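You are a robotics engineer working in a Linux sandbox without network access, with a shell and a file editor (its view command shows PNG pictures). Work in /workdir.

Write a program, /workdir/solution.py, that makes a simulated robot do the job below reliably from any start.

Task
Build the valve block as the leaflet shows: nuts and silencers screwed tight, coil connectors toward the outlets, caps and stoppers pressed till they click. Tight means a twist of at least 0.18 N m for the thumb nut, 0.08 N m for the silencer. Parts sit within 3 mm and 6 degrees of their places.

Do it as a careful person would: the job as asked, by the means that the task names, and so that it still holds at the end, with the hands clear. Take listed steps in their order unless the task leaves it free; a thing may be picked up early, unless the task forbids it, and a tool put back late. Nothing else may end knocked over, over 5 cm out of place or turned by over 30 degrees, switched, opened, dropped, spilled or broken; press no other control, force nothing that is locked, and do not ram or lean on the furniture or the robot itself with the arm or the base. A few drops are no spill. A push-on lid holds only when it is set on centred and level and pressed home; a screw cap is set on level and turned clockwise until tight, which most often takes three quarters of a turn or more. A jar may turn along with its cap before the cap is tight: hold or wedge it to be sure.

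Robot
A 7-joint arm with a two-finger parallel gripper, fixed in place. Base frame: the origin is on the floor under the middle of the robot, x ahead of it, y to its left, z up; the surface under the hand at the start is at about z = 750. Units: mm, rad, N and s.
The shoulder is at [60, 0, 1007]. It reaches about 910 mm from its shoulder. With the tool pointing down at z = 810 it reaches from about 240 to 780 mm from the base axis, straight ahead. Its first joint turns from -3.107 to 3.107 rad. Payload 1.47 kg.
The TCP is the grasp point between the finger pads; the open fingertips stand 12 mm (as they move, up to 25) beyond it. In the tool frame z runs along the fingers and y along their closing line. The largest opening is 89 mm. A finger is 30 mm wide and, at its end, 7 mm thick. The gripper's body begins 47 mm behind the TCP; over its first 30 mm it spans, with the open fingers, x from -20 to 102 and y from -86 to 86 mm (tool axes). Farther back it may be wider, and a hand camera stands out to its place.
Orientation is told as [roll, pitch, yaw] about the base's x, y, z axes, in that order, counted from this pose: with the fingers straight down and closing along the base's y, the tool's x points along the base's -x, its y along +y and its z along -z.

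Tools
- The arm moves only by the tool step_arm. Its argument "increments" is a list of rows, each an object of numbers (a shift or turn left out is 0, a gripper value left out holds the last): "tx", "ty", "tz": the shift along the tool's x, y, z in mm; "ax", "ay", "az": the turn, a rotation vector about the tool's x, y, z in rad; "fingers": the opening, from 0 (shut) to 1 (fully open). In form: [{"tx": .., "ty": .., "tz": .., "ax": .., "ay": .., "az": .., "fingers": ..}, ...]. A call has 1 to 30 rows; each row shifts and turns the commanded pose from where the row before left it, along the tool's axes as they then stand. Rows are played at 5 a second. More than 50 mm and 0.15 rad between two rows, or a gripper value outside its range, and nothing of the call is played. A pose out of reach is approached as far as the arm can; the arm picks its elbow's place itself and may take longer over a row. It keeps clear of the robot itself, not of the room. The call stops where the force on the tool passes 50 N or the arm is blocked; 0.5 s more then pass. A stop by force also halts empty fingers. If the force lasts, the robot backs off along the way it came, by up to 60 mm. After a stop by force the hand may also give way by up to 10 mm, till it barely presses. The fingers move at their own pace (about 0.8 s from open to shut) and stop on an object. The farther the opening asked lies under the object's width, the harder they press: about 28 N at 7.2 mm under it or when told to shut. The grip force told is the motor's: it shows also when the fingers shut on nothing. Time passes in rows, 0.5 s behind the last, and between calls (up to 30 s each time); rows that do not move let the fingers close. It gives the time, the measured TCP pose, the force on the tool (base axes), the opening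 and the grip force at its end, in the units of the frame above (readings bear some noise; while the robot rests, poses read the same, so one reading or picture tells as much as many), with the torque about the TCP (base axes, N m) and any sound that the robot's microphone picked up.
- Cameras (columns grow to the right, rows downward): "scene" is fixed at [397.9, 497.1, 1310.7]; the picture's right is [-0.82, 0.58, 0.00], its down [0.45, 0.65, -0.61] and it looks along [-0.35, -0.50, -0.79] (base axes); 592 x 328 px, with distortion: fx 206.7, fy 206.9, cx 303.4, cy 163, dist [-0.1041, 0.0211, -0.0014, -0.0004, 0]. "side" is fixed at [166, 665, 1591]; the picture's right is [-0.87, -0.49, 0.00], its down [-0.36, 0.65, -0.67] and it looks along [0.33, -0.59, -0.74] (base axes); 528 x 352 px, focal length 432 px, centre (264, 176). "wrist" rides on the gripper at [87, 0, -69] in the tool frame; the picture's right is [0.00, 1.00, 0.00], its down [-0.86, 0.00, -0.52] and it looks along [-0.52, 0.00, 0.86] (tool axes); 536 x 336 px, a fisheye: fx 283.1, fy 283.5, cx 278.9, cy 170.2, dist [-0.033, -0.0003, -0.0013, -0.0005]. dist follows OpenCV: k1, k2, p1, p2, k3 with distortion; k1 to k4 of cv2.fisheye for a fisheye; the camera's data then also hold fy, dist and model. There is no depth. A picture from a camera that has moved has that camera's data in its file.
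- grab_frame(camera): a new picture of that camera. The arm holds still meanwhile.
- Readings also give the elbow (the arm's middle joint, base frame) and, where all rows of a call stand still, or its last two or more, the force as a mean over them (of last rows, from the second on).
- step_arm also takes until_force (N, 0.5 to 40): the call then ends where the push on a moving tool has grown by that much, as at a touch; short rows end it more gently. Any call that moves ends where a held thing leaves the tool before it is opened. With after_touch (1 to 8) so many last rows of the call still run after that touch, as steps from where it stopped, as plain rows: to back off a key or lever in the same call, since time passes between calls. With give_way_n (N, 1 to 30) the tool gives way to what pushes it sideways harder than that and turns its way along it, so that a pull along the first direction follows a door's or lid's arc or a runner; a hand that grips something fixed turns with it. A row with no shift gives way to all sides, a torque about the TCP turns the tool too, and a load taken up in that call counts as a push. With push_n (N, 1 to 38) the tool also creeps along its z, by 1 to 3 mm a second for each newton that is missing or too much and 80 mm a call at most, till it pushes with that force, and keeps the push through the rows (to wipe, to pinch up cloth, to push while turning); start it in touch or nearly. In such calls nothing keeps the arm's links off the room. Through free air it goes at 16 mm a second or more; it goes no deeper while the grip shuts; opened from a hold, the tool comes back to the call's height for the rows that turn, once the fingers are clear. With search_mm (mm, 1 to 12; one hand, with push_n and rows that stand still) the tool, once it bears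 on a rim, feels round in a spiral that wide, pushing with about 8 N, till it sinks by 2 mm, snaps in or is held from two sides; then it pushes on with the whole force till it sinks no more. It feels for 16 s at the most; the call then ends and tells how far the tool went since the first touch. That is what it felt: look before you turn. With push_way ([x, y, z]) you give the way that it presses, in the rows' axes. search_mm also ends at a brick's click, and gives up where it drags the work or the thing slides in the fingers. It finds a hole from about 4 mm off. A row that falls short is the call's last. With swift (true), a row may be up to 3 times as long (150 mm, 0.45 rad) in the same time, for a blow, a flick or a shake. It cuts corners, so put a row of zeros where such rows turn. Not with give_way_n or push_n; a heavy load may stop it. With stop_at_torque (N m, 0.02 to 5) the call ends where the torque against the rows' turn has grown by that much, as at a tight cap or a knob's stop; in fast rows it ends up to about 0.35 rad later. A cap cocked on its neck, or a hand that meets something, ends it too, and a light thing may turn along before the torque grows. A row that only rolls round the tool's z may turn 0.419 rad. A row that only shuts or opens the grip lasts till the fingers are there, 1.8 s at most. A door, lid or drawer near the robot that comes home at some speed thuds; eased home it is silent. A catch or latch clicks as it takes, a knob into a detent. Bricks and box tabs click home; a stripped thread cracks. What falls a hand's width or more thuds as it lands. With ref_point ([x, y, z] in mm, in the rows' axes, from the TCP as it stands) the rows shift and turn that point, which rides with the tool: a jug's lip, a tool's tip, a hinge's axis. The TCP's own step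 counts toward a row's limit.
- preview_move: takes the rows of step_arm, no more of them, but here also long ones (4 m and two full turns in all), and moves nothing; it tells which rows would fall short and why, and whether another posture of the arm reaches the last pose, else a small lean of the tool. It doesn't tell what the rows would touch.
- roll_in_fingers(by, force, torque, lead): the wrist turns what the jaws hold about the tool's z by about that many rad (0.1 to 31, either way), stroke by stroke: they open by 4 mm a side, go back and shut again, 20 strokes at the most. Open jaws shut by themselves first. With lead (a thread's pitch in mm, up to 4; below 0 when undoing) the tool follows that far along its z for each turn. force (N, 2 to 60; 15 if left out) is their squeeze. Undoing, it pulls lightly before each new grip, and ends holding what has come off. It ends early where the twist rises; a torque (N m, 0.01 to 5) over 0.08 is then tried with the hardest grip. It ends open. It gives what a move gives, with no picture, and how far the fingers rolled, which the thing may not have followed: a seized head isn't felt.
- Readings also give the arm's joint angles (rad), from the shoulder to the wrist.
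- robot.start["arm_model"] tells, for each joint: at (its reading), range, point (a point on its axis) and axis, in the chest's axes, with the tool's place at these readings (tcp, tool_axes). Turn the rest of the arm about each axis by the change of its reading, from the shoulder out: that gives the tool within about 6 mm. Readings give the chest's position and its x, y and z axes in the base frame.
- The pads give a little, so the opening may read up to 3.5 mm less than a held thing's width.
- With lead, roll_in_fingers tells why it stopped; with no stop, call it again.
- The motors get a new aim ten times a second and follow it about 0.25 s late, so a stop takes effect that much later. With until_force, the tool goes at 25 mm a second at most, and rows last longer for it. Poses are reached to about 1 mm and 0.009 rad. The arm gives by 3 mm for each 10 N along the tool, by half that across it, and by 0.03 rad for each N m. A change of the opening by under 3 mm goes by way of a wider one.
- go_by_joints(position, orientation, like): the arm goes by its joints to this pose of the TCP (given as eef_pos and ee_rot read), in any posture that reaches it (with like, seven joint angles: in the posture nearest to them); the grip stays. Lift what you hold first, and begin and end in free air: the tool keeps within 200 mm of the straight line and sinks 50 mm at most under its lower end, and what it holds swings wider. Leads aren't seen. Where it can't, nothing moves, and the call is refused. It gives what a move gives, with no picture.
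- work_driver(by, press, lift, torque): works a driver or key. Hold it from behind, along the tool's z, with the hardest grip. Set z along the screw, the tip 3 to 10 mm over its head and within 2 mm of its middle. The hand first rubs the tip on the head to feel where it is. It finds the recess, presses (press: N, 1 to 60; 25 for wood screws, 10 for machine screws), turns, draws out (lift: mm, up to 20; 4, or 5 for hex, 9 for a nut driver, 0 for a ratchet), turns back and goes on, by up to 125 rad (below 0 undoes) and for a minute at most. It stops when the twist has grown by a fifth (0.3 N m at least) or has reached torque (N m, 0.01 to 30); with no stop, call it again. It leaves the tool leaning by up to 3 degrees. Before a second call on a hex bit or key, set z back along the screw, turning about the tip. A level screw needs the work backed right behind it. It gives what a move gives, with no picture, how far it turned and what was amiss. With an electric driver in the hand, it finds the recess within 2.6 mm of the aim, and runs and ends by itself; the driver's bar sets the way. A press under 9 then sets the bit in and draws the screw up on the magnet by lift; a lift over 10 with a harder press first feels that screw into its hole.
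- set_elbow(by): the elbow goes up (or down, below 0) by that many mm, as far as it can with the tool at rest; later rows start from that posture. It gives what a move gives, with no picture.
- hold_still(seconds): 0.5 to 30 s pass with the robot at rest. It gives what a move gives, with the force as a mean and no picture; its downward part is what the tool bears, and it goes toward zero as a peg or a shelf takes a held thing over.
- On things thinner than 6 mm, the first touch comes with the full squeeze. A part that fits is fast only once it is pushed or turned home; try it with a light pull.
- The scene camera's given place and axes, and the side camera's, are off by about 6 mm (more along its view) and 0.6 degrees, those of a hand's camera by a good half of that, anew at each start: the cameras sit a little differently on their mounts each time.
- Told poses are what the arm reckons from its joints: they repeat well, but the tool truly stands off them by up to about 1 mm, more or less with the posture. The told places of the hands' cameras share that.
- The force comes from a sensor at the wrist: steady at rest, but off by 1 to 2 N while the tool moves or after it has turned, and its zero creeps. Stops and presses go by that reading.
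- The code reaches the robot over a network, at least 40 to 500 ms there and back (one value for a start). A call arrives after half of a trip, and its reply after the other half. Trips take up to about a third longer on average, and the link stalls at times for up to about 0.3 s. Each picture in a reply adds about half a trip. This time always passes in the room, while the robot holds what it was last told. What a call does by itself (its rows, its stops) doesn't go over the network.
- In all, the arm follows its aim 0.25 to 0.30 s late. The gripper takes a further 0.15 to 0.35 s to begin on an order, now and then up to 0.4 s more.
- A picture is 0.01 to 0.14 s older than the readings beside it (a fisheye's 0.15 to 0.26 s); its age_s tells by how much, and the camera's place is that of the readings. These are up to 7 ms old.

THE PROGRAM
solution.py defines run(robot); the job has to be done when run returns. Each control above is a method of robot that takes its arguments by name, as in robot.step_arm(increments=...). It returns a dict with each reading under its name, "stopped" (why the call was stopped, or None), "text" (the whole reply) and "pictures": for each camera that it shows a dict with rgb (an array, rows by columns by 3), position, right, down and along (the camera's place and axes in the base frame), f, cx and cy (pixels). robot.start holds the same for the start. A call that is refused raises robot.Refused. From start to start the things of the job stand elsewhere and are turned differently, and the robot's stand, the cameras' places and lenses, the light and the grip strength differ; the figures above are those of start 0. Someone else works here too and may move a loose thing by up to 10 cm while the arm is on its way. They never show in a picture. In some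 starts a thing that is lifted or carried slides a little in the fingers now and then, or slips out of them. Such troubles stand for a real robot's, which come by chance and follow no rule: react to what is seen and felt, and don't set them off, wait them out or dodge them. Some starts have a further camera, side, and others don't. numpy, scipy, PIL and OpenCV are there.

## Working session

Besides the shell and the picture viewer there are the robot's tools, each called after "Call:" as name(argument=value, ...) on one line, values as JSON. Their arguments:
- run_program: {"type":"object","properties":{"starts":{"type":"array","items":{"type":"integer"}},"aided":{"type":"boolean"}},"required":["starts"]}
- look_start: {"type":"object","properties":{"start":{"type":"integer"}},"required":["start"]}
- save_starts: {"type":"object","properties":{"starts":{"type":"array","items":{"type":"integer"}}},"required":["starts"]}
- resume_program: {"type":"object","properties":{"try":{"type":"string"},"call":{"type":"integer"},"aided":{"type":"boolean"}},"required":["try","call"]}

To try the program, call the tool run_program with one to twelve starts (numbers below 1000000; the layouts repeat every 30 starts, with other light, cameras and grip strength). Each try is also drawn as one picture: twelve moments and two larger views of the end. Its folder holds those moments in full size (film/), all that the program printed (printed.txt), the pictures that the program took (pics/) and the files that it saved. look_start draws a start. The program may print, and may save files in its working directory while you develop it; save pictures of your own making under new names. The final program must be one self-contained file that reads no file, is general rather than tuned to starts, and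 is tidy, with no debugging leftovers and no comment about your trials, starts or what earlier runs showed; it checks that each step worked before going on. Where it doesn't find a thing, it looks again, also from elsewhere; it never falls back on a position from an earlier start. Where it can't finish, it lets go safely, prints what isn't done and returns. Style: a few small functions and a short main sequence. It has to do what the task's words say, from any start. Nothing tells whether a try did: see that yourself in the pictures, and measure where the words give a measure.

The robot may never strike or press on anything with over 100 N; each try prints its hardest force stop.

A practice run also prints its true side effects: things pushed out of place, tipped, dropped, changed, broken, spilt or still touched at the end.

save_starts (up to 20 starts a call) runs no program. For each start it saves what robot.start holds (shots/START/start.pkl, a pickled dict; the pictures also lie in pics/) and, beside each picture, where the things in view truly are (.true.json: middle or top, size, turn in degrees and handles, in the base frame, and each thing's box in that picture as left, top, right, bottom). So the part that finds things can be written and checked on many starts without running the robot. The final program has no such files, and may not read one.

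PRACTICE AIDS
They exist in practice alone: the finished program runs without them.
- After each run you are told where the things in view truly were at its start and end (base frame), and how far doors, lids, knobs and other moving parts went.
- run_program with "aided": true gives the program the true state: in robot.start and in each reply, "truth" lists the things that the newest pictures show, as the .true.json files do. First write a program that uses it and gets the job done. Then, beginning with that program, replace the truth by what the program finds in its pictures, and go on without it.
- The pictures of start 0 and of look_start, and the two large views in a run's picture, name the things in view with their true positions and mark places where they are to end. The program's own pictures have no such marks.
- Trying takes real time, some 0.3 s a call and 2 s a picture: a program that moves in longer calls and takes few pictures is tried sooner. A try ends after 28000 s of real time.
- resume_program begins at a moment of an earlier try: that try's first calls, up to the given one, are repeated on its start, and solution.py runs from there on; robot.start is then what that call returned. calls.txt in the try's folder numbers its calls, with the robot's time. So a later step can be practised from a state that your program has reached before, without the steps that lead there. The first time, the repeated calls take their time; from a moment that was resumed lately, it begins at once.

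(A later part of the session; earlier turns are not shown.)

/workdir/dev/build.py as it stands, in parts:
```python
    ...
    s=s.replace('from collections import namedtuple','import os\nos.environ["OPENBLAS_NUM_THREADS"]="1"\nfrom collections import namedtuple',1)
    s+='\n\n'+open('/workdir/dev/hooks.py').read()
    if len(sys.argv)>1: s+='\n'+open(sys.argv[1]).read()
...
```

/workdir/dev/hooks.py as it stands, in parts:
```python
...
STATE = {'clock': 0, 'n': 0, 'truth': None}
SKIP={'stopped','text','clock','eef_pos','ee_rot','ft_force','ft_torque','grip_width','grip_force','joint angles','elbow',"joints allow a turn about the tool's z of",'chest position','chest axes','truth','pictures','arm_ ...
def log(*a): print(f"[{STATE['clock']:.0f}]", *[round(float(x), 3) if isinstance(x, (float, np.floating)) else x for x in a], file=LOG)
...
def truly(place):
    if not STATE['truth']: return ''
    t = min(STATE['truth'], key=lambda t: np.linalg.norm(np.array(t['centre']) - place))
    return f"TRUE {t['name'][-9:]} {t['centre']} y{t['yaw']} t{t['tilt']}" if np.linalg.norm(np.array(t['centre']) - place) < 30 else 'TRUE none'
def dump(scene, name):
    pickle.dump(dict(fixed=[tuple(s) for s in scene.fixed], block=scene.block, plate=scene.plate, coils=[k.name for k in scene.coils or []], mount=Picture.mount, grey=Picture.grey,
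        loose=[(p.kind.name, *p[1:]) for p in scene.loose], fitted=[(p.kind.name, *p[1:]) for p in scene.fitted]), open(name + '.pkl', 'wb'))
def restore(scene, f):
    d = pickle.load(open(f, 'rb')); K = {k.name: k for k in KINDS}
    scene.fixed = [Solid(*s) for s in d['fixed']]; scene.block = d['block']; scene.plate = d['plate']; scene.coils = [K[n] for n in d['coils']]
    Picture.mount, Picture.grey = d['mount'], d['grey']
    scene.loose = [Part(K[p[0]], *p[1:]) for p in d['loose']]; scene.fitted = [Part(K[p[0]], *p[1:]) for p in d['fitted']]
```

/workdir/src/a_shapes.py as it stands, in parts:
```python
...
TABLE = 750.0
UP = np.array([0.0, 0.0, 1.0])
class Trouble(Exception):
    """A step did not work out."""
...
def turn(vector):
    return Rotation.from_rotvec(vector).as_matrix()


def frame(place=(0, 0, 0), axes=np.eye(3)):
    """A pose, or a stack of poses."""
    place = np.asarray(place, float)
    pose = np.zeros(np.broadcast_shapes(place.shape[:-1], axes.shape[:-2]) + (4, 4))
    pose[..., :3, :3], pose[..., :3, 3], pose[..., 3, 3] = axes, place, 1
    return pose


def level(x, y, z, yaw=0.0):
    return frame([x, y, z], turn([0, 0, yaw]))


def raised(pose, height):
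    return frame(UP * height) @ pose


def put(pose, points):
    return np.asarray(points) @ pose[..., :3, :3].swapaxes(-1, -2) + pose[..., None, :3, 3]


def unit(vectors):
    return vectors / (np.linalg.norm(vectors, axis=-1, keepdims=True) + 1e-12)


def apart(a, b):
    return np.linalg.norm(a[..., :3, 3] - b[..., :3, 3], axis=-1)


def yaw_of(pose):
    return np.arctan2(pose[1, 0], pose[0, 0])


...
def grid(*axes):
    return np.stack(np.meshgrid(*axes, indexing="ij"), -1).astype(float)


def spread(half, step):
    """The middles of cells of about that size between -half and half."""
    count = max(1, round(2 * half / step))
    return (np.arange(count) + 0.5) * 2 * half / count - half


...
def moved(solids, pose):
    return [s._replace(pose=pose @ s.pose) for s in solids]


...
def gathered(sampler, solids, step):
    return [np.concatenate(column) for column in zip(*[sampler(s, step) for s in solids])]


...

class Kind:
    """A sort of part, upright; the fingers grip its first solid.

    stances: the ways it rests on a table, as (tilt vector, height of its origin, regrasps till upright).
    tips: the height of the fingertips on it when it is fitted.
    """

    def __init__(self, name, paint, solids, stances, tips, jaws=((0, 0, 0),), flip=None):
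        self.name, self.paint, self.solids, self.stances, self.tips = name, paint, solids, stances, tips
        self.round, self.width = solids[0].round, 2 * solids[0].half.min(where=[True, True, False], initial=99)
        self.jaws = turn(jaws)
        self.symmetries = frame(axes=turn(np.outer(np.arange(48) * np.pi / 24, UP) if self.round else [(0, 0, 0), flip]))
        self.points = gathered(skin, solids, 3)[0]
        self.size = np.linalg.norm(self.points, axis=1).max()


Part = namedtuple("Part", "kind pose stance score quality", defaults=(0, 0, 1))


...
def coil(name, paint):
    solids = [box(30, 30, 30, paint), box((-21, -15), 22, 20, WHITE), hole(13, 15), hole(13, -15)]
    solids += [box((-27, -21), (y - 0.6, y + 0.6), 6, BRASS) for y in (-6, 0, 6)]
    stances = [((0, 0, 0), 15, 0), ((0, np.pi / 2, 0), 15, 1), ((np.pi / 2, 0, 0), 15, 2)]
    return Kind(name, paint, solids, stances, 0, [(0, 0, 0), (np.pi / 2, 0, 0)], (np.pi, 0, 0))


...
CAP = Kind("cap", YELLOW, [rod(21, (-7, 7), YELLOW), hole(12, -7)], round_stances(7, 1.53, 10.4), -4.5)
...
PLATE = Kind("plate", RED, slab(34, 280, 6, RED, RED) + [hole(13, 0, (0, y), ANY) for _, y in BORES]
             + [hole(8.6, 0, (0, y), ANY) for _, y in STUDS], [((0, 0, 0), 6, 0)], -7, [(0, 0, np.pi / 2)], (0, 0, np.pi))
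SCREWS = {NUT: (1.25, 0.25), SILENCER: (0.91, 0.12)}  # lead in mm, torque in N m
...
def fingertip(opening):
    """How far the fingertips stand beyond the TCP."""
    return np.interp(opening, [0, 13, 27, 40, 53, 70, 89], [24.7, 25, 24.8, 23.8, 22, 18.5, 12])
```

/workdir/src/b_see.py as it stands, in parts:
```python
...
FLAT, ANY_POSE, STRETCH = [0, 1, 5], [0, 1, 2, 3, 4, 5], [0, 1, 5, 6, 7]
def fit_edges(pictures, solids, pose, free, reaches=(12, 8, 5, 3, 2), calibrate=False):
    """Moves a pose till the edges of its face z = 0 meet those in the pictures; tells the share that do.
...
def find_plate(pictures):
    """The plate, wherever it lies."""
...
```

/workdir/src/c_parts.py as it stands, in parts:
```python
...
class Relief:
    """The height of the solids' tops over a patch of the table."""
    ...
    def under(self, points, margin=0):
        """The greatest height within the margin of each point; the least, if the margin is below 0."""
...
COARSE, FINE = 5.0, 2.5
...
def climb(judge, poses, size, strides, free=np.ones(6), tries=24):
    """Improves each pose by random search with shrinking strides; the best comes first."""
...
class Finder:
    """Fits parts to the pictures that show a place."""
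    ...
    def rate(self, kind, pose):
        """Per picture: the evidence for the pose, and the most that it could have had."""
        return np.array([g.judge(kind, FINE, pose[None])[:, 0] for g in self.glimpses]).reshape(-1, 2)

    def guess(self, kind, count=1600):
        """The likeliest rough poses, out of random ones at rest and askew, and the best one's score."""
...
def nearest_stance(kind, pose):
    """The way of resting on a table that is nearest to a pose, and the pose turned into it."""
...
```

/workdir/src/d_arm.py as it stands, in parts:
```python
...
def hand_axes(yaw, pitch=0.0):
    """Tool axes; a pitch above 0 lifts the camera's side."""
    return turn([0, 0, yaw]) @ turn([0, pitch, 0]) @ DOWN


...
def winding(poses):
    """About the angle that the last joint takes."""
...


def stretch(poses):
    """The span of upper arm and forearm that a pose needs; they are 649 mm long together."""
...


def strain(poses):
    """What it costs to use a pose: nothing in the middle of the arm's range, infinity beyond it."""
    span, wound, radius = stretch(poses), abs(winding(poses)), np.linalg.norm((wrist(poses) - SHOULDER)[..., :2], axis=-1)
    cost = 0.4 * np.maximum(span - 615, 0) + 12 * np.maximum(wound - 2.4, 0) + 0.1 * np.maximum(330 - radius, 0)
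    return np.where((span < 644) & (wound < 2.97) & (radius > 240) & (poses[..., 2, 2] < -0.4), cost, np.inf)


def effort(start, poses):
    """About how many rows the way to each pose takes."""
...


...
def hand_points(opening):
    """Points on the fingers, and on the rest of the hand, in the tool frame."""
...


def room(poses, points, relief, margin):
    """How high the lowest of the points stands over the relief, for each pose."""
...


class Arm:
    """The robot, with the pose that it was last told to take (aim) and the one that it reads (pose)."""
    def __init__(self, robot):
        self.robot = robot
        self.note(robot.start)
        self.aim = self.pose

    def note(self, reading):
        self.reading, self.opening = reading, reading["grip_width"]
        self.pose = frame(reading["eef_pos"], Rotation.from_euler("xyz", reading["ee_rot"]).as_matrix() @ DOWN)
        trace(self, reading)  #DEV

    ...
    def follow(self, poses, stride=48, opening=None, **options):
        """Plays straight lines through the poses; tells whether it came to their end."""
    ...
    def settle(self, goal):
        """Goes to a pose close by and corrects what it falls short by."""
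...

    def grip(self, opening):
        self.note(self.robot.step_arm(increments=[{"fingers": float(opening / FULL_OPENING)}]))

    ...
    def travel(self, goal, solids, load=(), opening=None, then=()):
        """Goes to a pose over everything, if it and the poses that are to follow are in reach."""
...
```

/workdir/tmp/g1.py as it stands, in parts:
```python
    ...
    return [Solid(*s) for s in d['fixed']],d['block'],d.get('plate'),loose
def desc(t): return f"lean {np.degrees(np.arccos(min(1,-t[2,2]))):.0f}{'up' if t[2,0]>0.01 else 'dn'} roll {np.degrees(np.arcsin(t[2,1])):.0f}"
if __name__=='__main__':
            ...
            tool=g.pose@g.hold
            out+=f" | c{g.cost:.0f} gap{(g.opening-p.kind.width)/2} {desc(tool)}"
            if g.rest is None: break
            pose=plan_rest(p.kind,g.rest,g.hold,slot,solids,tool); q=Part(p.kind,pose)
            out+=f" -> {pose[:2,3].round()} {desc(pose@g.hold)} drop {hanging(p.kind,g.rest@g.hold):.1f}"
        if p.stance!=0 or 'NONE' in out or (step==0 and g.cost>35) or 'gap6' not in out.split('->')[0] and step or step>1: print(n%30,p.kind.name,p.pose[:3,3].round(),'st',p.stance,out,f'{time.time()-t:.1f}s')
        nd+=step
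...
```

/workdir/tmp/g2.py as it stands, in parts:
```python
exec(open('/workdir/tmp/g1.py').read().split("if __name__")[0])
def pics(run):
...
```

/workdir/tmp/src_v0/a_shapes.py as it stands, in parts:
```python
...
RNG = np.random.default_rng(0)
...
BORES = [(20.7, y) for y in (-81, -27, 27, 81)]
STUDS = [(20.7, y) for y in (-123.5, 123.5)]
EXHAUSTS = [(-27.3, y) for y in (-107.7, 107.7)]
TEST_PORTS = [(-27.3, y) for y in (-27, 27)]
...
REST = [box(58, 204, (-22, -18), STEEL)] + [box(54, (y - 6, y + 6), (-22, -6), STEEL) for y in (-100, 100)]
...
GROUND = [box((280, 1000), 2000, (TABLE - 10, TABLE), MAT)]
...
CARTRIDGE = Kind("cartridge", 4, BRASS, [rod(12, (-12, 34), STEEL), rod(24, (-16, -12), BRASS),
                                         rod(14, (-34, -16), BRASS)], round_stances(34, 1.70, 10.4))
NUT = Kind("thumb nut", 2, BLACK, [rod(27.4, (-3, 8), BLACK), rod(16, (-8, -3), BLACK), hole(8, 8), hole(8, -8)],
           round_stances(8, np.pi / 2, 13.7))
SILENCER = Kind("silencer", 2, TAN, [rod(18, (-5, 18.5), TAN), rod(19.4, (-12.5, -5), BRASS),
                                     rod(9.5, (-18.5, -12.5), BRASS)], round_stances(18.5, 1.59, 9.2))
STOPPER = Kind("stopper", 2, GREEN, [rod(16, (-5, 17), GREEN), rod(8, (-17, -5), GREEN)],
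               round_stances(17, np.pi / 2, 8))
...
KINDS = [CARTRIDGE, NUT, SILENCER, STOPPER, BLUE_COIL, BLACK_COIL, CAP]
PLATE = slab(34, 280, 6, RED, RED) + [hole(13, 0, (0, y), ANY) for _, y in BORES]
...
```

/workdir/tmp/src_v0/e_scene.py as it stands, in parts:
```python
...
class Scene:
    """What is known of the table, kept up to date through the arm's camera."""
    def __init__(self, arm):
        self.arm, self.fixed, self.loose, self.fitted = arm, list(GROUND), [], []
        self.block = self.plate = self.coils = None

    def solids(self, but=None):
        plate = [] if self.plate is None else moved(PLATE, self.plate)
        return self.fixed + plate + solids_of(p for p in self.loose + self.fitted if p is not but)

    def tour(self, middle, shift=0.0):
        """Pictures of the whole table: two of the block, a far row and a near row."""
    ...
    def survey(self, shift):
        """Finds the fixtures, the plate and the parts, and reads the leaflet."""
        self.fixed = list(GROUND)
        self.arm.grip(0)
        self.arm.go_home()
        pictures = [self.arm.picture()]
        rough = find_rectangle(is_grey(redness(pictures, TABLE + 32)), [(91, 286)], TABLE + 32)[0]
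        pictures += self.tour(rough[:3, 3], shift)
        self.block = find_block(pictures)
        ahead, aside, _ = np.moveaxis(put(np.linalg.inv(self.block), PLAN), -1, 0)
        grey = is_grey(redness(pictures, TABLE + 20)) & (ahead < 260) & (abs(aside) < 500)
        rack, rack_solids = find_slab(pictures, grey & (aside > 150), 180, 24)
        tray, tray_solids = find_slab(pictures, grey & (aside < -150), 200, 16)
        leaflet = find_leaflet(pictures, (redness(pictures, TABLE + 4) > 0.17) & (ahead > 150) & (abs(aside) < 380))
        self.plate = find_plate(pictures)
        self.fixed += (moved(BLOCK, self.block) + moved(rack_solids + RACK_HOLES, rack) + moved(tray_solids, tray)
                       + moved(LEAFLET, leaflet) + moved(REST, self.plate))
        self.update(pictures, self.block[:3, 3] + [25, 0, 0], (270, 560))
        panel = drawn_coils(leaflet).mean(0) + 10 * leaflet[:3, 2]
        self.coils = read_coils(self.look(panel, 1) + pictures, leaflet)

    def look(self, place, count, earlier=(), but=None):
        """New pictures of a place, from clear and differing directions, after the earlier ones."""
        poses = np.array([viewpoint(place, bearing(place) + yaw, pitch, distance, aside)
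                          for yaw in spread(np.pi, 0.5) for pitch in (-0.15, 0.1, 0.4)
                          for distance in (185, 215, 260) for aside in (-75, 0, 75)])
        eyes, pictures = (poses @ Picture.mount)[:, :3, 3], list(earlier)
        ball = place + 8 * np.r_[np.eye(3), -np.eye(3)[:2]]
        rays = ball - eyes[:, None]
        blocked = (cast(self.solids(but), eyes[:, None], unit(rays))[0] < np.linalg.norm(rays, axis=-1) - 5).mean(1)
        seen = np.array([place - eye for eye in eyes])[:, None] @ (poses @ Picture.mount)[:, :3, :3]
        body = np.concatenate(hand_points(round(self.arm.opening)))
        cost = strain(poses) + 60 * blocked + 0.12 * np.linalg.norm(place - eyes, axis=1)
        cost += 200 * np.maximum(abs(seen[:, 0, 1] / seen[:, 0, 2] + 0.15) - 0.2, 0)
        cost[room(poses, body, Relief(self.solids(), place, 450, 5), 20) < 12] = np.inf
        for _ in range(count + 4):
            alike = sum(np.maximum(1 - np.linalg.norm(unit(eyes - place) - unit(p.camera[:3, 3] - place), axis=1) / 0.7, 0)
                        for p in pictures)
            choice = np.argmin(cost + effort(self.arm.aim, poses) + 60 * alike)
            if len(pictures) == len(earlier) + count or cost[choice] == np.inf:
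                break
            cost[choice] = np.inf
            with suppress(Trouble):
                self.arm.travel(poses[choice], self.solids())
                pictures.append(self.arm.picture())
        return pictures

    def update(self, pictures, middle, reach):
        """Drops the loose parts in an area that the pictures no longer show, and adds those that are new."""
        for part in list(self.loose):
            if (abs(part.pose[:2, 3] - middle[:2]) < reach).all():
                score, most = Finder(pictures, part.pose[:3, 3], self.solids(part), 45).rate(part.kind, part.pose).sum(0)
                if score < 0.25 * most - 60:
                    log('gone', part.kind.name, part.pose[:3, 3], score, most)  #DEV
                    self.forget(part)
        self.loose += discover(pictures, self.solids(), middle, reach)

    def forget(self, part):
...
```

View /workdir/tmp/a.png

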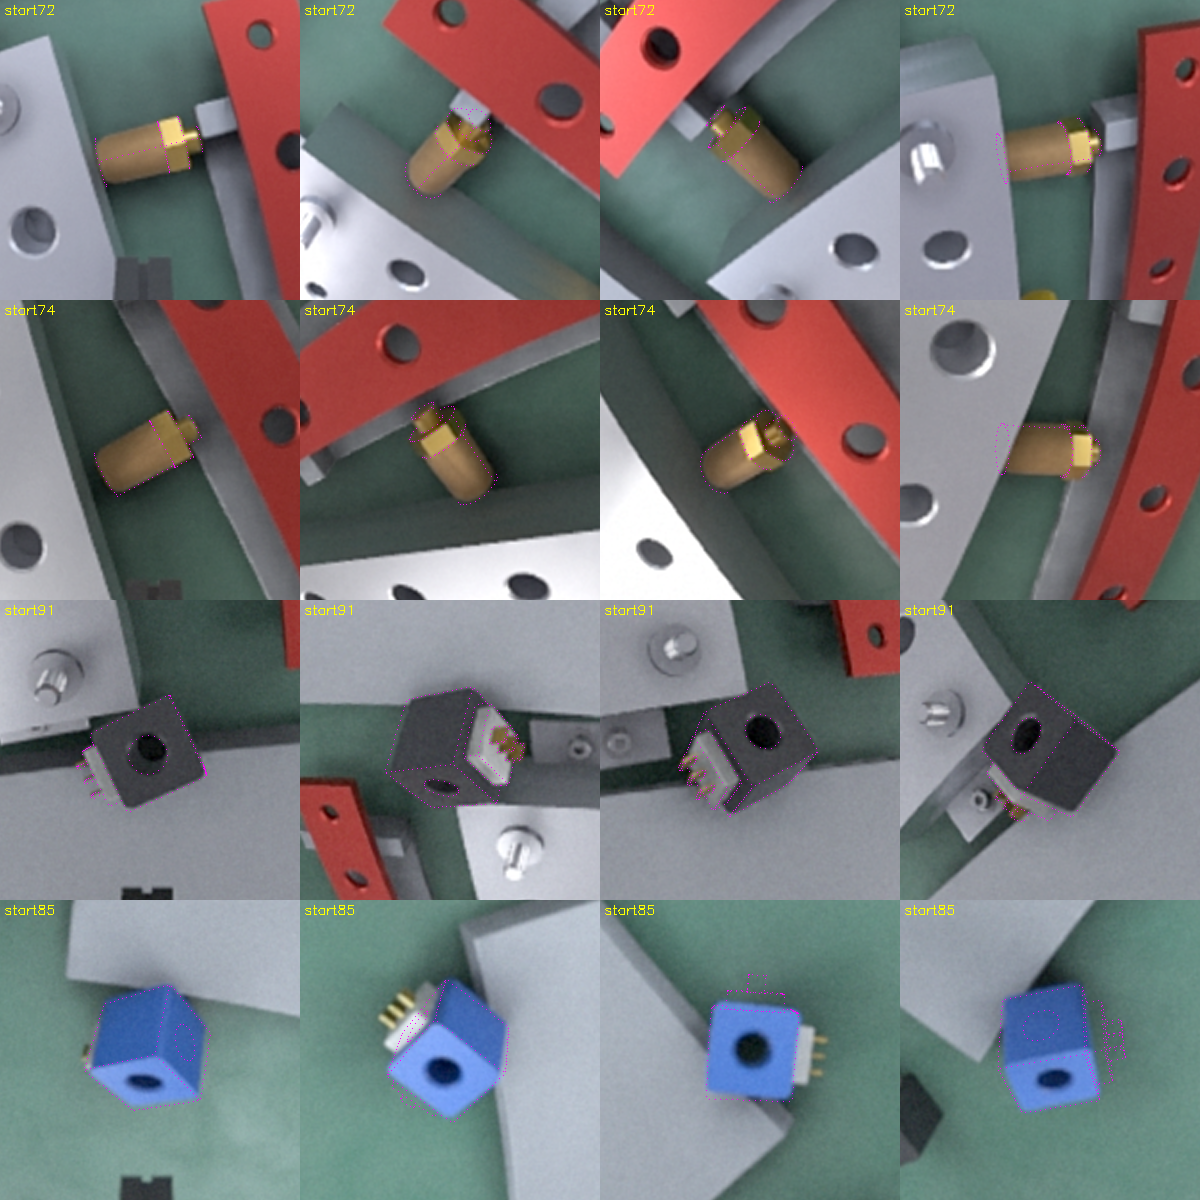

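```bash
cd /workdir; python3 - <<'E'
s=open('src/a_shapes.py').read()
old=s[s.index('class Kind:'):s.index('Part = namedtuple')]
new='''class Kind:
    """A sort of part, upright; the fingers grip its first solid.

    stances: the ways it rests on a table, as (tilt vector, height of its origin, regrasps till upright).
    tips: the height of the fingertips on it when it is fitted.
    jaws: turns that take the y axis to a line along which the fingers may close; the first two suit it best.
    flip: the half turn that leaves it the same, unless it is round.
    """

    def __init__(self, name, paint, solids, stances, tips, jaws=(np.eye(3),), flip=None):
        self.name, self.paint, self.solids, self.stances, self.tips = name, paint, solids, stances, tips
        self.round, self.width, self.jaws = solids[0].round, 2 * solids[0].half[0], jaws
        self.symmetries = frame(axes=turn(np.outer(np.arange(48) * np.pi / 24, UP) if self.round else [(0, 0, 0), flip]))
        self.points = gathered(skin, solids, 3)[0]
        self.size = np.linalg.norm(self.points, axis=1).max()


'''
s=s.replace(old,new)
s=s.replace('''    return Kind(name, paint, solids, stances, 0, [(0, 0, 0), (np.pi / 2, 0, 0)], (np.pi, 0, 0))''',
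'''    jaws = [np.eye(3), turn([np.pi / 2, 0, 0])]
    jaws += [flat @ turn([0, 0, angle]) for flat in jaws for angle in (-0.8, -0.45, 0.45, 0.8)]
    return Kind(name, paint, solids, stances, 0, jaws + list(turn([[0.8, 0, 0], UP * np.pi / 2])), (np.pi, 0, 0))''')
s=s.replace("-7, [(0, 0, np.pi / 2)], (0, 0, np.pi))","-7, [turn(UP * np.pi / 2)], UP * np.pi)")
open('src/a_shapes.py','w').write(s)
s=open('src/d_arm.py').read()
s=s.replace("(poses[..., 2, 2] < -0.4)","(poses[..., 2, 2] < -0.45)")
open('src/d_arm.py','w').write(s)
E
cat > src/f_grasp.py <<'E'


# ---------------------------------------------------------------- choosing grasps
# A hold is the tool's pose in a part's frame. A rest is a part's pose on a floor at z = 0.

Holds = namedtuple("Holds", "width poses cost direct detour rest")
Grasp = namedtuple("Grasp", "cost pose hold width opening rest", defaults=[None] * 5)
GAPS = [(6, 4, 0), (4.5, 2, 6), (3, 1, 16), (2, 0, 35)]  # room beside the part, margin to other things, cost


def lean_cost(tools):
    lean = np.arccos(np.clip(-tools[..., 2, 2], -1, 1))
    return 12 * lean ** 2 + 50 * np.maximum(lean - 0.96, 0) + 30 * abs(tools[..., 2, 1])


def pad_contacts(kind, jaws, pitch):
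    """The width between the pads, the holds of one direction in which they meet the first solid, and their costs."""
    body, axes, step = kind.solids[0], jaws @ hand_axes(0, pitch), 1.5 if kind.round else 3
    across = gathered(outline, [body] if kind.round else kind.solids, 3)[0] @ jaws[:, 1]
    width, square = np.ptp(across), np.ptp(across) < kind.width + 1
    tip, half = fingertip(width), abs(body.half @ jaws) * [not kind.round, 0, 1] if square else np.array([6, 0, 6])
    touched = put(body.pose, grid(spread(half[0], 3), [0], spread(half[2], step)).reshape(-1, 3) @ jaws.T) @ axes
    shifts = grid(np.arange(-33, 34, step), [-(across.max() + across.min()) / 2],
                  tip + kind.tips + np.arange(-45, 30, step)).reshape(-1, 1, 3)
    x, _, z = np.moveaxis(touched + shifts, -1, 0)
    inside = np.clip(np.minimum(15 - abs(x), np.minimum(tip - 1.5 - z, z - tip + 30)) / 3, 0, 1)
    firm = inside.mean(1) * 2 * np.linalg.norm(half)
    aside = abs((inside * x).sum(1) / (inside.sum(1) + 1e-9)) + 0.3 * abs(x.mean(1))
    points = kind.points @ axes
    x, _, z = np.moveaxis(points[abs(points[:, 1] + shifts[0, 0, 1]) > width / 2 + 1] + shifts, -1, 0)
    good = (firm > 2.5) & ~((abs(x) < 18) & (z < tip + 3)).any(1) & (points[:, 2].min() + shifts[:, 0, 2] > -35)
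    cost = 120 / np.minimum(firm[good], 18) + 0.5 * aside[good] + (0 if square else 100 + 0.5 * width)
    return width, frame(-shifts[good, 0] @ axes.T, axes), cost


def hanging(tools, width):
    """How high above its rest a part has to be let go so that the hand stays off the floor."""
    upward = tools.reshape(-1, 4, 4)[0, 2, :3]
    fingers, body = ((points @ upward).min() + tools[..., 2, 3] for points in hand_points(round(width + 6)))
    return np.maximum(np.maximum(1.5 - fingers, 9 - body), 0)


@cache
def holds(kind):
    """For each direction of the hand on a part: its holds, which of them can fit it, and the best detour."""
    tables = []
    for jaws, pitch in product(kind.jaws, np.radians(np.arange(-180, 180, 10))):
        rests = [(frame(UP * height, turn(tilt)) @ symmetry, regrasps) for tilt, height, regrasps in kind.stances
                 for symmetry in kind.symmetries[::len(kind.symmetries) // 2]]
        rests = [(rest, regrasps) for rest, regrasps in rests
                 if abs(rest[2, :3] @ jaws[:, 1]) < 0.01 and rest[2, :3] @ jaws @ hand_axes(0, pitch)[:, 2] < -0.45]
        width, poses, cost = pad_contacts(kind, jaws, pitch) if rests else (0, [], [])
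        if not len(poses):
            continue
        detours, direct = [], np.zeros(len(poses), bool)
        for rest, regrasps in rests:
            tools, height = rest @ poses, rest[2, 3]
            drop = hanging(tools, width)
            detours.append((np.where(drop < 9, 50 + 90 * regrasps + 0.4 * height * drop + lean_cost(tools), np.inf), rest))
            if regrasps == 0 and tools[0, 2, 2] < -0.999 and width < kind.width + 1:
                aside = np.linalg.norm(tools[:, :2, 3], axis=1)
                direct = (tools[:, 2, 3] - height - fingertip(width) > kind.tips - 0.1) & (aside < (1 if kind in SCREWS else 10))
        tables.append(Holds(width, poses, cost, direct, *min(detours, key=lambda option: (option[0] + cost).min())))
    return tables


def alike_poses(part):
    """The poses that mean the same for a part; the first of a round part's has its y level."""
    pose = part.pose
    if part.kind.round:
        side = unit(np.cross(UP, pose[:3, 2]) + [0, 1e-6, 0])
        pose = frame(pose[:3, 3], np.c_[np.cross(side, pose[:3, 2]), side, pose[:3, 2]])
    return pose @ part.kind.symmetries


def way_out(tool):
    """The direction between the fingers that is nearest to upward."""
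    return unit(UP - tool[2, 1] * tool[:3, 1])


def likeness(poses, other):
    """From 1 for the same pose to 0 for quite another."""
    differ = np.linalg.norm(poses[..., :3, :3] - other[:3, :3], axis=(-1, -2)) / 0.5 + apart(poses, other) / 60
    return np.exp(-differ ** 2)


def clear_hold(pose, table, cost, relief, limit):
    """The cheapest hold of a table, under a limit, that the hand can get to: its cost, index and opening."""
    best = (limit, None, None)
    for gap, margin, tightness in GAPS:
        some = np.flatnonzero(cost + tightness < best[0])
        if not len(some):
            break
        fingers, body = hand_points(round(table.width + 2 * gap))
        tools = pose @ table.poses[some]
        ways = np.outer((0, 12, 30) if abs(tools[0, 2, 1]) > 0.03 else 0, way_out(tools[0]))
        clear = np.min([room(frame(way) @ tools, fingers, relief, margin) for way in ways], 0)
        total = np.where(clear > 1.2, cost[some] + tightness + 3 * np.maximum(4 - clear, 0), np.inf)
        first = tools[total.argmin()]
        total[room(first, body, relief, margin + 3) + tools[:, 2, 3] - first[2, 3] < 6] = np.inf
        total += strain(tools)
        if total.min() < best[0]:
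            best = (total.min(), some[total.argmin()], table.width + 2 * gap)
    return best


def plan_grasp(part, slot, relief, start, failed=()):
    """The best grasp on a part: one to fit it with (rest is None), or one that leads to a better rest."""
    kind, tables, poses = part.kind, holds(part.kind), alike_poses(part)
    firsts = np.array([table.poses[table.cost.argmin()] for table in tables])
    tools = poses[:, None] @ firsts
    at_slot = strain(slot @ kind.symmetries[:, None] @ firsts).min(0)
    costs = [t.cost + np.where(t.direct, np.minimum(t.detour, s), t.detour) for t, s in zip(tables, at_slot)]
    turning = lean_cost(tools) + 0.2 * effort(start, tools) + sum(50 * likeness(tools, other) for other in failed)
    bounds = turning + [cost.min() for cost in costs] + strain(frame(-20 * unit(tools[..., :3, 3] * [1, 1, 0])) @ tools)
    best = Grasp(np.inf)
    for i, j in zip(*np.unravel_index(bounds.argsort(None), bounds.shape)):
        if bounds[i, j] >= best.cost - 1:
            break
        table = tables[j]
        cost, index, opening = clear_hold(poses[i], table, costs[j] + turning[i, j], relief, best.cost)
        if index is not None:
            direct = table.direct[index] and at_slot[j] < table.detour[index]
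            best = Grasp(cost, poses[i], table.poses[index], table.width, opening, None if direct else table.rest)
    return best


def plan_rest(kind, grasp, slot, solids, start, failed=()):
    """The tool's pose that sets a held part on free mat so that it is easy to grasp next, and the part's pose."""
    relief = Relief(solids, (520, slot[1, 3]), (480, 800), 2)
    spots = grid(np.arange(350, 700, 20), slot[1, 3] + np.arange(-440, 441, 20), [TABLE]).reshape(-1, 1, 3)
    free = sum(relief.under(spots, margin) <= TABLE for margin in (24, 36, 48, 60))
    poses = frame(spots, turn(np.outer(spread(np.pi, 0.4), UP))) @ grasp.rest
    tools = raised(poses @ grasp.hold, hanging(grasp.rest @ grasp.hold, grasp.width))
    cost = strain(tools) + 0.3 * effort(start, tools) - 8 * free + sum(50 * likeness(tools, other) for other in failed)
    cost += 0.06 * abs(np.linalg.norm(spots[..., :2], axis=-1) - 530) + 0.01 * apart(poses, slot)
    options, (fingers, body) = [], hand_points(round(grasp.width + 10))
    for index in zip(*np.unravel_index(cost.argsort(None), cost.shape)):
        if cost[index] == np.inf or len(options) == 6:
            break
        pose, tool = poses[index], tools[index]
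        if (all(likeness(pose, option[2]) < 0.1 for option in options) and room(pose, kind.points, relief, 16) > -2
                and room(tool, fingers, relief, 8) > 0.5 and room(tool, body, relief, 8) > 7):
            options.append((cost[index] + plan_grasp(Part(kind, pose), slot, relief, tool, failed).cost, tool, pose))
    if not options:
        raise Trouble(f"there is no room to rest a {kind.name}")
    return min(options, key=lambda option: option[0])[1:]
E
python3 - <<'E'
s=open('/workdir/tmp/g1.py').read()
s=s.replace("pose=plan_rest(p.kind,g.rest,g.hold,slot,solids,tool)","_,pose=plan_rest(p.kind,g,slot,solids,tool)").replace("hanging(p.kind,g.rest@g.hold)","hanging(g.rest@g.hold,g.width)").replace("gap{(g.opening-p.kind.width)/2}","gap{(g.opening-g.width)/2:.1f} w{g.width:.0f}").replace("roll {np.degrees(np.arcsin(t[2,1])):.0f}","r{np.degrees(np.arcsin(t[2,1])):.0f}").replace("lean {np","{np").replace("if p.stance!=0 or 'NONE'","if p.stance!=0 and (p.kind.round or p.stance is None) or g.width>p.kind.width+1 or 'w4' in out or 'NONE'").replace(" or step>1:",":")
s=s.replace("    order=[","    loose+=[Part(CAP,frame([450,-100,757],turn([np.pi,0,0])),2)]*(n==99)\n    order=[")
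open('/workdir/tmp/g1.py','w').write(s)
E
python3 tmp/g1.py | sed 's/ | c[0-9]* gap6.0 w[0-9]* 0dn r0//'
```

```text
cartridge 12.0 31 10710 182 0.3
thumb nut 27.4 36 14143 4 0.4
silencer 18.0 36 20590 9 0.5
stopper 16.0 36 19900 104 0.6
blue coil 30.0 319 45643 56 1.6
black coil 30.0 319 45643 56 2.5
cap 21.0 36 15400 52 2.6
plate 34.0 7 899 14 2.7
12 silencer [662.  45. 759.] st 1  | c151 gap6.0 w18 1up r0 -> [490.  97.] 1up r0 drop 0.0 | c93 gap6.0 w18 51up r0 -> [ 470. -243.] 40dn r0 drop 0.0 3.8s
12 black coil [ 732. -221.  766.] st None  | c14 gap6.0 w30 8dn r1 0.1s
12 cap [ 632. -206.  757.] st 0  0.2s
12 regrasps 6 7.5 s
11 blue coil [ 454. -228.  765.] st 2  | c176 gap4.5 w30 30dn r0 -> [ 370. -384.] 60up r0 drop 0.0 | c74 gap6.0 w30 40dn r0 -> [ 370. -384.] 50up r0 drop 0.0 0.9s
11 black coil [ 459. -392.  771.] st None  | c17 gap6.0 w30 40up r2 0.1s
11 regrasps 6 4.1 s
14 cartridge [426. 169. 760.] st 1  | c96 gap6.0 w12 47up r0 -> [430. 317.] 50dn r0 drop 0.0 0.7s
14 silencer [617.  41. 759.] st 1  | c155 gap4.5 w18 1up r0 -> [430. 257.] 1up r0 drop 0.0 | c93 gap6.0 w18 51up r0 -> [430. 317.] 40dn r0 drop 0.0 4.2s
14 blue coil [ 650. -352.  765.] st 2  | c215 gap6.0 w42 30dn r0 -> [430. 297.] 60up r0 drop 0.0 0.5s
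14 regrasps 7 7.7 s
18 cartridge [627. 159. 760.] st 1  | c163 gap4.5 w12 13up r0 -> [390. 347.] 13up r0 drop 0.0 | c98 gap6.0 w12 47up r0 -> [410. 327.] 50dn r0 drop 0.0 6.5s
18 cartridge [455. 154. 760.] st 1  | c120 gap4.5 w12 37dn r0 -> [390. 347.] 60up r0 drop 0.0 1.0s
18 stopper [682. 177. 758.] st 1  -> [410. 327.] 0dn r0 drop 0.0 | c98 gap6.0 w16 50up r0 -> [410. 327.] 40dn r0 drop 0.0 | c10 gap6.0 w16 0dn r0 3.6s
18 regrasps 9 14.8 s
20 cartridge [764. 176. 760.] st 1  | c157 gap6.0 w12 13up r0 -> [450. 257.] 13up r0 drop 0.0 | c98 gap6.0 w12 47up r0 -> [450. 257.] 50dn r0 drop 0.0 4.7s
20 blue coil [ 568. -220.  768.] st None  | c36 gap4.5 w30 13up r-0 0.1s
20 cap [ 674. -473.  760.] st 1  | c171 gap6.0 w21 22up r0 -> [ 410. -343.] 22up r0 drop 0.0 | c120 gap6.0 w21 58up r0 -> [ 410. -343.] 30dn r0 drop 8.3 2.5s
20 regrasps 6 9.6 s
25 silencer [498. 206. 759.] st 1  | c158 gap6.0 w18 1up r0 -> [390. 357.] 1up r0 drop 0.0 | c94 gap6.0 w18 51up r0 -> [390. 357.] 40dn r0 drop 0.0 4.0s
25 blue coil [ 407. -193.  774.] st None  | c191 gap6.0 w30 48dn r-21 -> [390. 357.] 60up r0 drop 0.0 | c74 gap6.0 w30 40dn r0 -> [410. 337.] 50up r0 drop 0.0 0.9s
25 regrasps 6 7.2 s
26 black coil [ 588. -592.  781.] st 0  | c193 gap6.0 w45 30up r-0 -> [ 430. -314.] 30up r0 drop 0.0 0.3s
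26 black coil [ 710. -537.  765.] st 0  | c251 gap6.0 w42 60up r-0 -> [ 390. -354.] 60up r0 drop 0.0 0.4s
26 cap [ 542. -376.  757.] st 0  0.2s
26 regrasps 4 2.7 s
1 black coil [ 591. -162.  778.] st None  | c186 gap6.0 w42 18up r9 -> [ 410. -332.] 10dn r0 drop 0.0 0.6s
1 regrasps 3 2.4 s
2 cartridge [556. 213. 775.] st None  | c35 gap4.5 w12 54up r0 0.1s
2 silencer [667.  94. 761.] st None  | c102 gap6.0 w18 20dn r0 -> [490. 197.] 60up r0 drop 0.0 0.4s
2 regrasps 5 2.9 s
3 cartridge [553. 163. 775.] st None  | c31 gap6.0 w12 53up r6 0.1s
3 cap [ 630. -172.  760.] st 1  | c176 gap3.0 w21 8dn r0 -> [ 490. -154.] 8dn r0 drop 0.0 | c121 gap6.0 w21 58up r0 -> [470. 246.] 30dn r0 drop 7.0 2.5s
3 regrasps 5 5.2 s
4 blue coil [ 606. -369.  771.] st None  | c24 gap4.5 w30 34up r0 0.1s
4 cap [ 680. -378.  757.] st 0  | c52 gap3.0 w21 0dn r-0 0.3s
4 regrasps 2 2.8 s
7 silencer [584. 180. 767.] st None  | c69 gap6.0 w18 14up r-4 -> [470. 247.] 20dn r0 drop 0.0 0.6s
7 regrasps 6 4.9 s
9 cap [ 450. -100.  757.] st 2  | c222 gap6.0 w21 60up r0 -> [ 430. -313.] 32dn r0 drop 7.2 | c120 gap6.0 w21 58up r0 -> [ 430. -313.] 30dn r0 drop 8.3 3.3s
9 regrasps 7 6.9 s
```

```bash
cd /workdir; python3 - <<'E'
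s=open('src/f_grasp.py').read()
s=s.replace('''Grasp = namedtuple("Grasp", "cost pose hold width opening rest", defaults=[None] * 5)''','''Grasp = namedtuple("Grasp", "cost pose hold width opening rest direct", defaults=[None] * 6)''')
s=s.replace('''one to fit it with (rest is None), or one''','''a direct one to fit it with, or one''')
s=s.replace('''@ firsts).min(0)
''','''@ firsts).min(0) + (0 if part.stance == 0 else np.inf)
''')
s=s.replace("table.width, opening, None if direct else table.rest)","table.width, opening, table.rest, direct)")
open('src/f_grasp.py','w').write(s)
s=open('tmp/g1.py').read()
s=s.replace("if g.rest is None: break","if g.direct: break").replace("q=Part(p.kind,pose)","q=Part(p.kind,pose,nearest_stance(p.kind,pose)[0])")
open('tmp/g1.py','w').write(s)

s=open('src/d_arm.py').read()
s=s.replace('''        self.robot = robot
''','''        self.robot, self.clicked = robot, False
''')
s=s.replace('''        self.pose = frame(reading["eef_pos"]''','''        self.clicked |= any(sound in str(reading.get("heard")) for sound in ("snap", "click"))
        self.pose = frame(reading["eef_pos"]''')
s=s.replace('''    def grip(self, opening):
''','''    def shift(self, way, stride=48, **options):
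        return self.follow([frame(way) @ self.aim], stride, **options)

    def feel(self, way, force=3.5, stride=2.5):
        """Moves gently and tells whether it touched something."""
        return not self.shift(way, stride, until_force=force)

    def search(self, force=8, width=4):
        """Feels for a hole with what it holds."""
        self.note(self.robot.step_arm(increments=[{"tz": 0.0}] * 5, push_n=force, search_mm=width))
        self.aim = self.pose

    def roll(self, **options):
        self.note(self.robot.roll_in_fingers(**options))
        self.aim = self.pose
        return self.reading["stopped"] or ""

    def grip(self, opening):
''')
open('src/d_arm.py','w').write(s)

s=open('src/e_scene.py').read()
s=s.replace("self.block = self.plate = self.coils = None","self.block = self.coils = None")
s=s.replace('''        plate = [] if self.plate is None else moved(PLATE, self.plate)
        return self.fixed + plate + solids_of''','''        return self.fixed + solids_of''')
s=s.replace("        self.fixed = list(GROUND)\n        self.arm.grip(0)","        self.fixed, self.loose = list(GROUND), []\n        self.arm.grip(0)")
s=s.replace("self.plate = find_plate(pictures)","self.loose = [find_plate(pictures)]").replace("moved(REST, self.plate))","moved(REST, self.loose[0].pose))")
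s=s.replace('''def look(self, place, count, earlier=(), but=None):''','''def look(self, place, count, earlier=(), but=None, distances=(185, 215, 260)):''')
s=s.replace("for distance in (185, 215, 260) for aside","for distance in distances for aside")
s=s.replace("if (abs(part.pose[:2, 3] - middle[:2]) < reach).all():","if part.kind is not PLATE and (abs(part.pose[:2, 3] - middle[:2]) < reach).all():")
s+='''
    def scan(self, place):
        """Looks round a place where something was lost or moved."""
        self.update(self.look(place, 4, distances=(300, 340)), place, 150)

    def refit(self, part, pictures):
        """Replaces a loose part by what the pictures show of it, if they still do."""
        self.forget(part)
        if part.kind is PLATE:
            again = find_plate(pictures)
        else:
            finder = Finder(pictures, part.pose[:3, 3], self.solids())
            again = max((finder.settle(part.kind, poses) for poses in (part.pose[None], finder.guess(part.kind)[0])),
                        key=lambda fit: fit.score)
        log('refit', part.kind.name, again.pose[:3, 3], 'moved', again.pose[:3, 3] - part.pose[:3, 3], 'st', again.stance, 'q', again.quality, truly(again.pose[:3, 3]))  #DEV
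        if again.quality < 0.22:
            raise Trouble(f"a {part.kind.name} is no longer where it was")
        self.loose.append(again)
        return again
'''
open('src/e_scene.py','w').write(s)
s=open('dev/hooks.py').read()
s=s.replace("plate=scene.plate, ","").replace(" scene.plate = d['plate'];","").replace("for k in KINDS}","for k in KINDS + [PLATE]}")
open('dev/hooks.py','w').write(s)
E
cat > src/g_build.py <<'E'


# ---------------------------------------------------------------- building

Slot = namedtuple("Slot", "kind pose entry caught")  # heights over the seat: at the rim, and let in but not yet home


def slots(block, coils):
    """Where each part belongs, in the leaflet's order."""
    steps = [(CARTRIDGE, BORES, 16, 18, 0), (PLATE, [np.mean(BORES, 0)], 10, 46, 0), (NUT, STUDS, 18, 11, 7),
             (SILENCER, EXHAUSTS, 12.5, 6, 3.6), (STOPPER, TEST_PORTS, 5, 12, 4)]
    steps += [(kind, [bore], 25, 40, 0) for kind, bore in zip(coils, BORES)] + [(CAP, BORES, 48, 9, 3)]
    return [Slot(kind, block @ level(*at, z), *heights) for kind, places, z, *heights in steps for at in places]


class Builder:
    """Takes parts from the table and fits them."""

    def __init__(self, robot):
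        self.arm = Arm(robot)
        self.scene, self.failed = Scene(self.arm), []
        self.kind = self.grasp = self.suspect = None

    def find(self, kind):
        """A loose part of a kind, freshly seen, and the pictures that show it."""
        arm, scene = self.arm, self.scene
        if self.suspect is not None:
            scene.scan(self.suspect)
            self.suspect = None
        if not any(part.kind is kind for part in scene.loose):
            scene.update(scene.tour(scene.block[:3, 3], RNG.uniform(-60, 60)), scene.block[:3, 3] + [25, 0, 0], (290, 640))
        part = min((part for part in scene.loose if part.kind is kind), default=None, key=lambda p: apart(p.pose, arm.pose)
                   + 200 * sum(apart(p.pose, other) < 60 for other in self.failed))
        if part is None:
            raise Trouble(f"no {kind.name} was found")
        self.suspect = part.pose[:3, 3]
        distances = (260, 300) if kind is PLATE else (185, 215, 260)
        pictures = scene.look(self.suspect, 2 if part.stance == 0 else 4, but=part, distances=distances)
        part = scene.refit(part, pictures)
        scene.update(pictures, self.suspect, 60)
        return part, pictures

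    def take(self, part, slot):
        """Grasps a part and lifts it."""
        arm, scene, kind = self.arm, self.scene, part.kind
        grasp = plan_grasp(part, slot.pose, Relief(scene.solids(part), part.pose[:3, 3], 330, 1), arm.aim, self.failed)
        if grasp.hold is None:
            self.failed.append(part.pose)
            raise Trouble(f"the hand cannot get to a {kind.name}")
        tool = grasp.pose @ grasp.hold
        log('grasp', kind.name, 'cost', grasp.cost, 'w', grasp.width, grasp.opening, 'direct', grasp.direct, 'lean', np.degrees(np.arccos(-np.clip(tool[2, 2], -1, 1))) * np.sign(tool[2, 0]), 'stretch', float(stretch(tool)), 'wind', float(winding(tool)))  #DEV
        self.failed.append(tool)
        tips = put(tool, hand_points(round(grasp.opening))[0])[:, 2].min()
        way = way_out(tool) * (put(part.pose, kind.points)[:, 2].max() + 14 - tips) / way_out(tool)[2]
        arm.travel(frame(way) @ tool, scene.solids(), opening=grasp.opening, then=[tool])
        arm.settle(frame(way) @ tool)
        self.check_stayed(part)
        if arm.feel(-way, stride=4) and apart(arm.pose, tool) > 2.5:
            arm.shift(way)
            raise Trouble(f"the fingers met something on their way to a {kind.name}")
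        arm.grip(0)
        log('gripped', arm.opening, 'off', arm.pose[:3, 3] - tool[:3, 3])  #DEV
        scene.forget(part)
        self.kind, self.grasp = kind, grasp._replace(hold=self.centred(np.linalg.inv(grasp.pose) @ arm.pose, grasp.hold))
        self.check_held()
        arm.shift(way, 12)
        self.check_held()
        self.failed.pop()
        self.suspect = None

    @staticmethod
    def centred(hold, planned):
        """The hold once the pads have drawn the part into the middle."""
        shift = np.linalg.solve(planned, hold)[:3, 3]
        return planned @ frame(shift * [1, 0, 1])

    def check_stayed(self, part):
        picture = self.arm.picture()
        if part.kind is PLATE:
            pose, met = fit_edges([picture], PLATE.solids, part.pose, FLAT, (5, 3, 2))
            log('stayed', met, pose[:3, 3] - part.pose[:3, 3], yaw_of(pose) - yaw_of(part.pose))  #DEV
            stayed = met > 0.5 and apart(pose, part.pose) < 3
        else:
            finder = Finder([picture], part.pose[:3, 3], self.scene.solids(part), 50)
            score, most = finder.rate(part.kind, part.pose).sum(0)
            log('stayed', score, most, climb(finder.judge(part.kind, FINE), part.pose[None], 15, (1.5, 1, .7, .5, .3), np.array([1, 1, 0, 0, 0, 0]))[0][0, :3, 3] - part.pose[:3, 3], truly(part.pose[:3, 3]))  #DEV
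            stayed = score > 0.4 * part.quality * most - 30
        if not stayed:
            raise Trouble(f"a {part.kind.name} was moved")

    def check_held(self):
        if not self.kind.width - 4.5 < self.arm.opening < self.grasp.width + 3:
            self.suspect, name = self.arm.pose[:3, 3] * [1, 1, 0] + UP * (TABLE + 15), self.kind.name
            self.arm.grip(self.grasp.opening)
            self.kind = self.grasp = None
            raise Trouble(f"the fingers do not hold the {name}")

    def carry(self, tool, then):
        load = put(np.linalg.inv(self.grasp.hold), self.kind.points[::4])
        self.failed.append(tool)
        try:
            self.arm.travel(tool, self.scene.solids(), load, then=[then])
        finally:
            self.check_held()
        self.failed.pop()

    def check_hold(self):
        """Sees how the part sits between the pads."""
        kind, picture, expected = self.kind, self.arm.picture(), np.linalg.inv(self.grasp.hold)
        self.check_held()
        if kind is PLATE:
            pose, quality = fit_edges([picture], PLATE.solids, picture.tool @ expected, ANY_POSE)
            pose = np.linalg.solve(picture.tool, pose)
        else:
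            finder = Finder([picture], (picture.tool @ expected)[:3, 3], self.scene.solids(), 55, solid_ground=False)
            judge = finder.judge(kind, FINE)
            poses, _ = climb(lambda poses: judge(picture.tool @ poses), np.array([expected] * 4), 0.7 * kind.size,
                             np.geomspace(3, 0.3, 8), np.array([1, 0, 1, 0, 1, 0]), 16)
            score, most = finder.rate(kind, picture.tool @ poses[0]).sum(0)
            pose, quality = poses[0], score / (most + 100)
        note_hold(self, picture, expected, pose, quality)  #DEV

    def let_go(self):
        arm, kind = self.arm, self.kind
        pose = arm.pose @ np.linalg.inv(self.grasp.hold)
        arm.grip(self.grasp.width + 9)
        self.kind = self.grasp = None
        tips = put(arm.pose, hand_points(round(arm.opening))[0])[:, 2].min()
        arm.shift(UP * (put(pose, kind.points)[:, 2].max() + 20 - tips), 15)

    def set_down(self, slot):
        """Rests the held part on the mat."""
        arm, kind = self.arm, self.kind
        tool, pose = plan_rest(kind, self.grasp, slot.pose, self.scene.solids(), arm.aim, self.failed)
        log('rest', pose[:3, 3], 'lean', np.degrees(np.arccos(-np.clip(tool[2, 2], -1, 1))) * np.sign(tool[2, 0]), 'drop', float(hanging(self.grasp.rest @ self.grasp.hold, self.grasp.width)), 'stretch', float(stretch(tool)), 'wind', float(winding(tool)))  #DEV
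        self.carry(raised(tool, 20), tool)
        self.check_hold()
        touched = arm.feel(UP * -22, 2.5, 2)
        log('set down', touched, arm.pose[:3, 3] - tool[:3, 3])  #DEV
        self.let_go()
        self.scene.loose.append(Part(kind, pose, nearest_stance(kind, pose)[0]))

    def height(self, slot):
        """How high the held part is over its seat."""
        return (self.arm.pose @ np.linalg.inv(self.grasp.hold))[2, 3] - slot.pose[2, 3]

    def insert(self, slot):
        """Brings the held part over its slot and lets it in."""
        arm = self.arm
        seats = slot.pose @ slot.kind.symmetries
        tools = seats @ self.grasp.hold
        seat = seats[np.argmin(strain(tools) + 3 * abs(winding(tools)) + 0.2 * effort(arm.aim, tools)
                               + sum(50 * likeness(raised(tools, slot.entry + 10), other) for other in self.failed))]
        self.carry(raised(seat @ self.grasp.hold, slot.entry + 10), seat @ self.grasp.hold)
        for _ in range(3):
            self.check_hold()
            arm.settle(raised(seat @ self.grasp.hold, slot.entry + 5))
            arm.feel(UP * -(slot.entry + 9))
            log('first touch', self.height(slot), (arm.pose @ np.linalg.inv(self.grasp.hold))[:2, 3] - slot.pose[:2, 3])  #DEV
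            if self.height(slot) > slot.caught + 1.5:
                arm.search()
                log('searched', self.height(slot), (arm.pose @ np.linalg.inv(self.grasp.hold))[:2, 3] - slot.pose[:2, 3], arm.reading['stopped'])  #DEV
            self.check_held()
            if self.height(slot) < (slot.caught + slot.entry) / 2 + 1:
                return
            arm.follow([raised(seat @ self.grasp.hold, slot.entry + 10)] * 2, 12)
        raise Trouble(f"the {slot.kind.name} did not go in")

    def screw(self, slot):
        lead, torque = SCREWS[slot.kind]
        for _ in range(4):
            why = self.arm.roll(by=25, lead=lead, torque=torque)
            log('rolled', self.arm.reading.get('fingers rolled'), why, self.height(slot), self.arm.reading.get('heard'))  #DEV
            if "torque" in why:
                return
        raise Trouble(f"the {slot.kind.name} did not get tight")

    def press(self, slot):
        """Presses on a part's top with shut fingers."""
        arm, top = self.arm, slot.pose[2, 3] + slot.kind.points[:, 2].max()
        arm.grip(0)
        arm.feel(UP * (top + fingertip(0) - 12 - arm.pose[2, 3]), 30, 3)
        log('pressed', arm.pose[2, 3] - fingertip(0) - top, arm.reading['ft_force'], arm.clicked)  #DEV
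        arm.shift(UP * 30)

    def check_seated(self, slot):
        scene = self.scene
        pictures = scene.look(slot.pose[:3, 3], 2, [self.arm.picture()])
        if slot.kind is PLATE:
            part = Part(PLATE, *fit_edges(pictures, PLATE.solids, slot.pose, ANY_POSE, (8, 5, 3, 2))[:1])
        else:
            part = Finder(pictures, slot.pose[:3, 3], scene.solids(), solid_ground=False).settle(slot.kind, slot.pose[None])
        log('SEATED?', slot.kind.name, part.pose[:3, 3] - slot.pose[:3, 3], 'tilt', np.degrees(np.arccos(min(1, abs(part.pose[2, 2])))), 'q', part.quality, truly(slot.pose[:3, 3]), slot.pose[:3, 3])  #DEV
        if part.quality < 0.15 or apart(part.pose, slot.pose) > 3:
            self.suspect = slot.pose[:3, 3]
            raise Trouble(f"the {slot.kind.name} does not sit in its place")
        scene.fitted.append(Part(slot.kind, slot.pose))

    def fit(self, slot):
        """Fills a slot, beginning anew when a step goes wrong."""
        troubles = 0
        for _ in range(16):
            try:
                if self.grasp:
                    self.set_down(slot)
                self.take(self.find(slot.kind)[0], slot)
                if self.grasp.direct:
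                    self.arm.clicked = False
                    self.insert(slot)
                    if slot.kind in SCREWS:
                        self.screw(slot)
                    self.let_go()
                    if slot.kind in (STOPPER, CAP):
                        log('clicked before press', self.arm.clicked)  #DEV
                        self.press(slot)
                    return self.check_seated(slot)
            except Trouble as trouble:
                log('TROUBLE', trouble)  #DEV
                troubles += 1
                if troubles > 5:
                    raise
        raise Trouble(f"no {slot.kind.name} could be brought upright")
E
cat > src/z_run.py <<'E'


def run(robot):
    builder = Builder(robot)
    try:
        builder.scene.survey(0)
        for slot in slots(builder.scene.block, builder.scene.coils):
            builder.fit(slot)
            dump(builder.scene, 'now')  #DEV
    except Trouble as trouble:
        print("Not done:", trouble)
    builder.arm.shift(UP * 100)
    log('cpu', time.process_time())  #DEV
E
cat >> dev/hooks.py <<'E'
HOLDS = open('holds.pkl', 'wb')
def note_hold(b, picture, expected, pose, quality):
    t = None
    if STATE['truth']:
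        at = (picture.tool @ expected)[:3, 3]; t = min(STATE['truth'], key=lambda t: np.linalg.norm(np.array(t['centre']) - at))
    true = (np.linalg.inv(picture.tool) @ np.r_[t['centre'], 1])[:3] - expected[:3, 3] if t else None
    log('hold', b.kind.name, 'shift', pose[:3, 3] - expected[:3, 3], 'turn', np.degrees(Rotation.from_matrix(pose[:3, :3] @ expected[:3, :3].T).as_rotvec()), 'q', quality, 'TRUE', true, t and t['tilt'], 'w', b.arm.opening)
    pickle.dump(dict(n=STATE['n'] - 1, kind=b.kind.name, expected=expected, true=true, t=t, solids=[tuple(s) for s in b.scene.solids()]), HOLDS); HOLDS.flush()
E
python3 dev/build.py
```

```text
1494 lines
```

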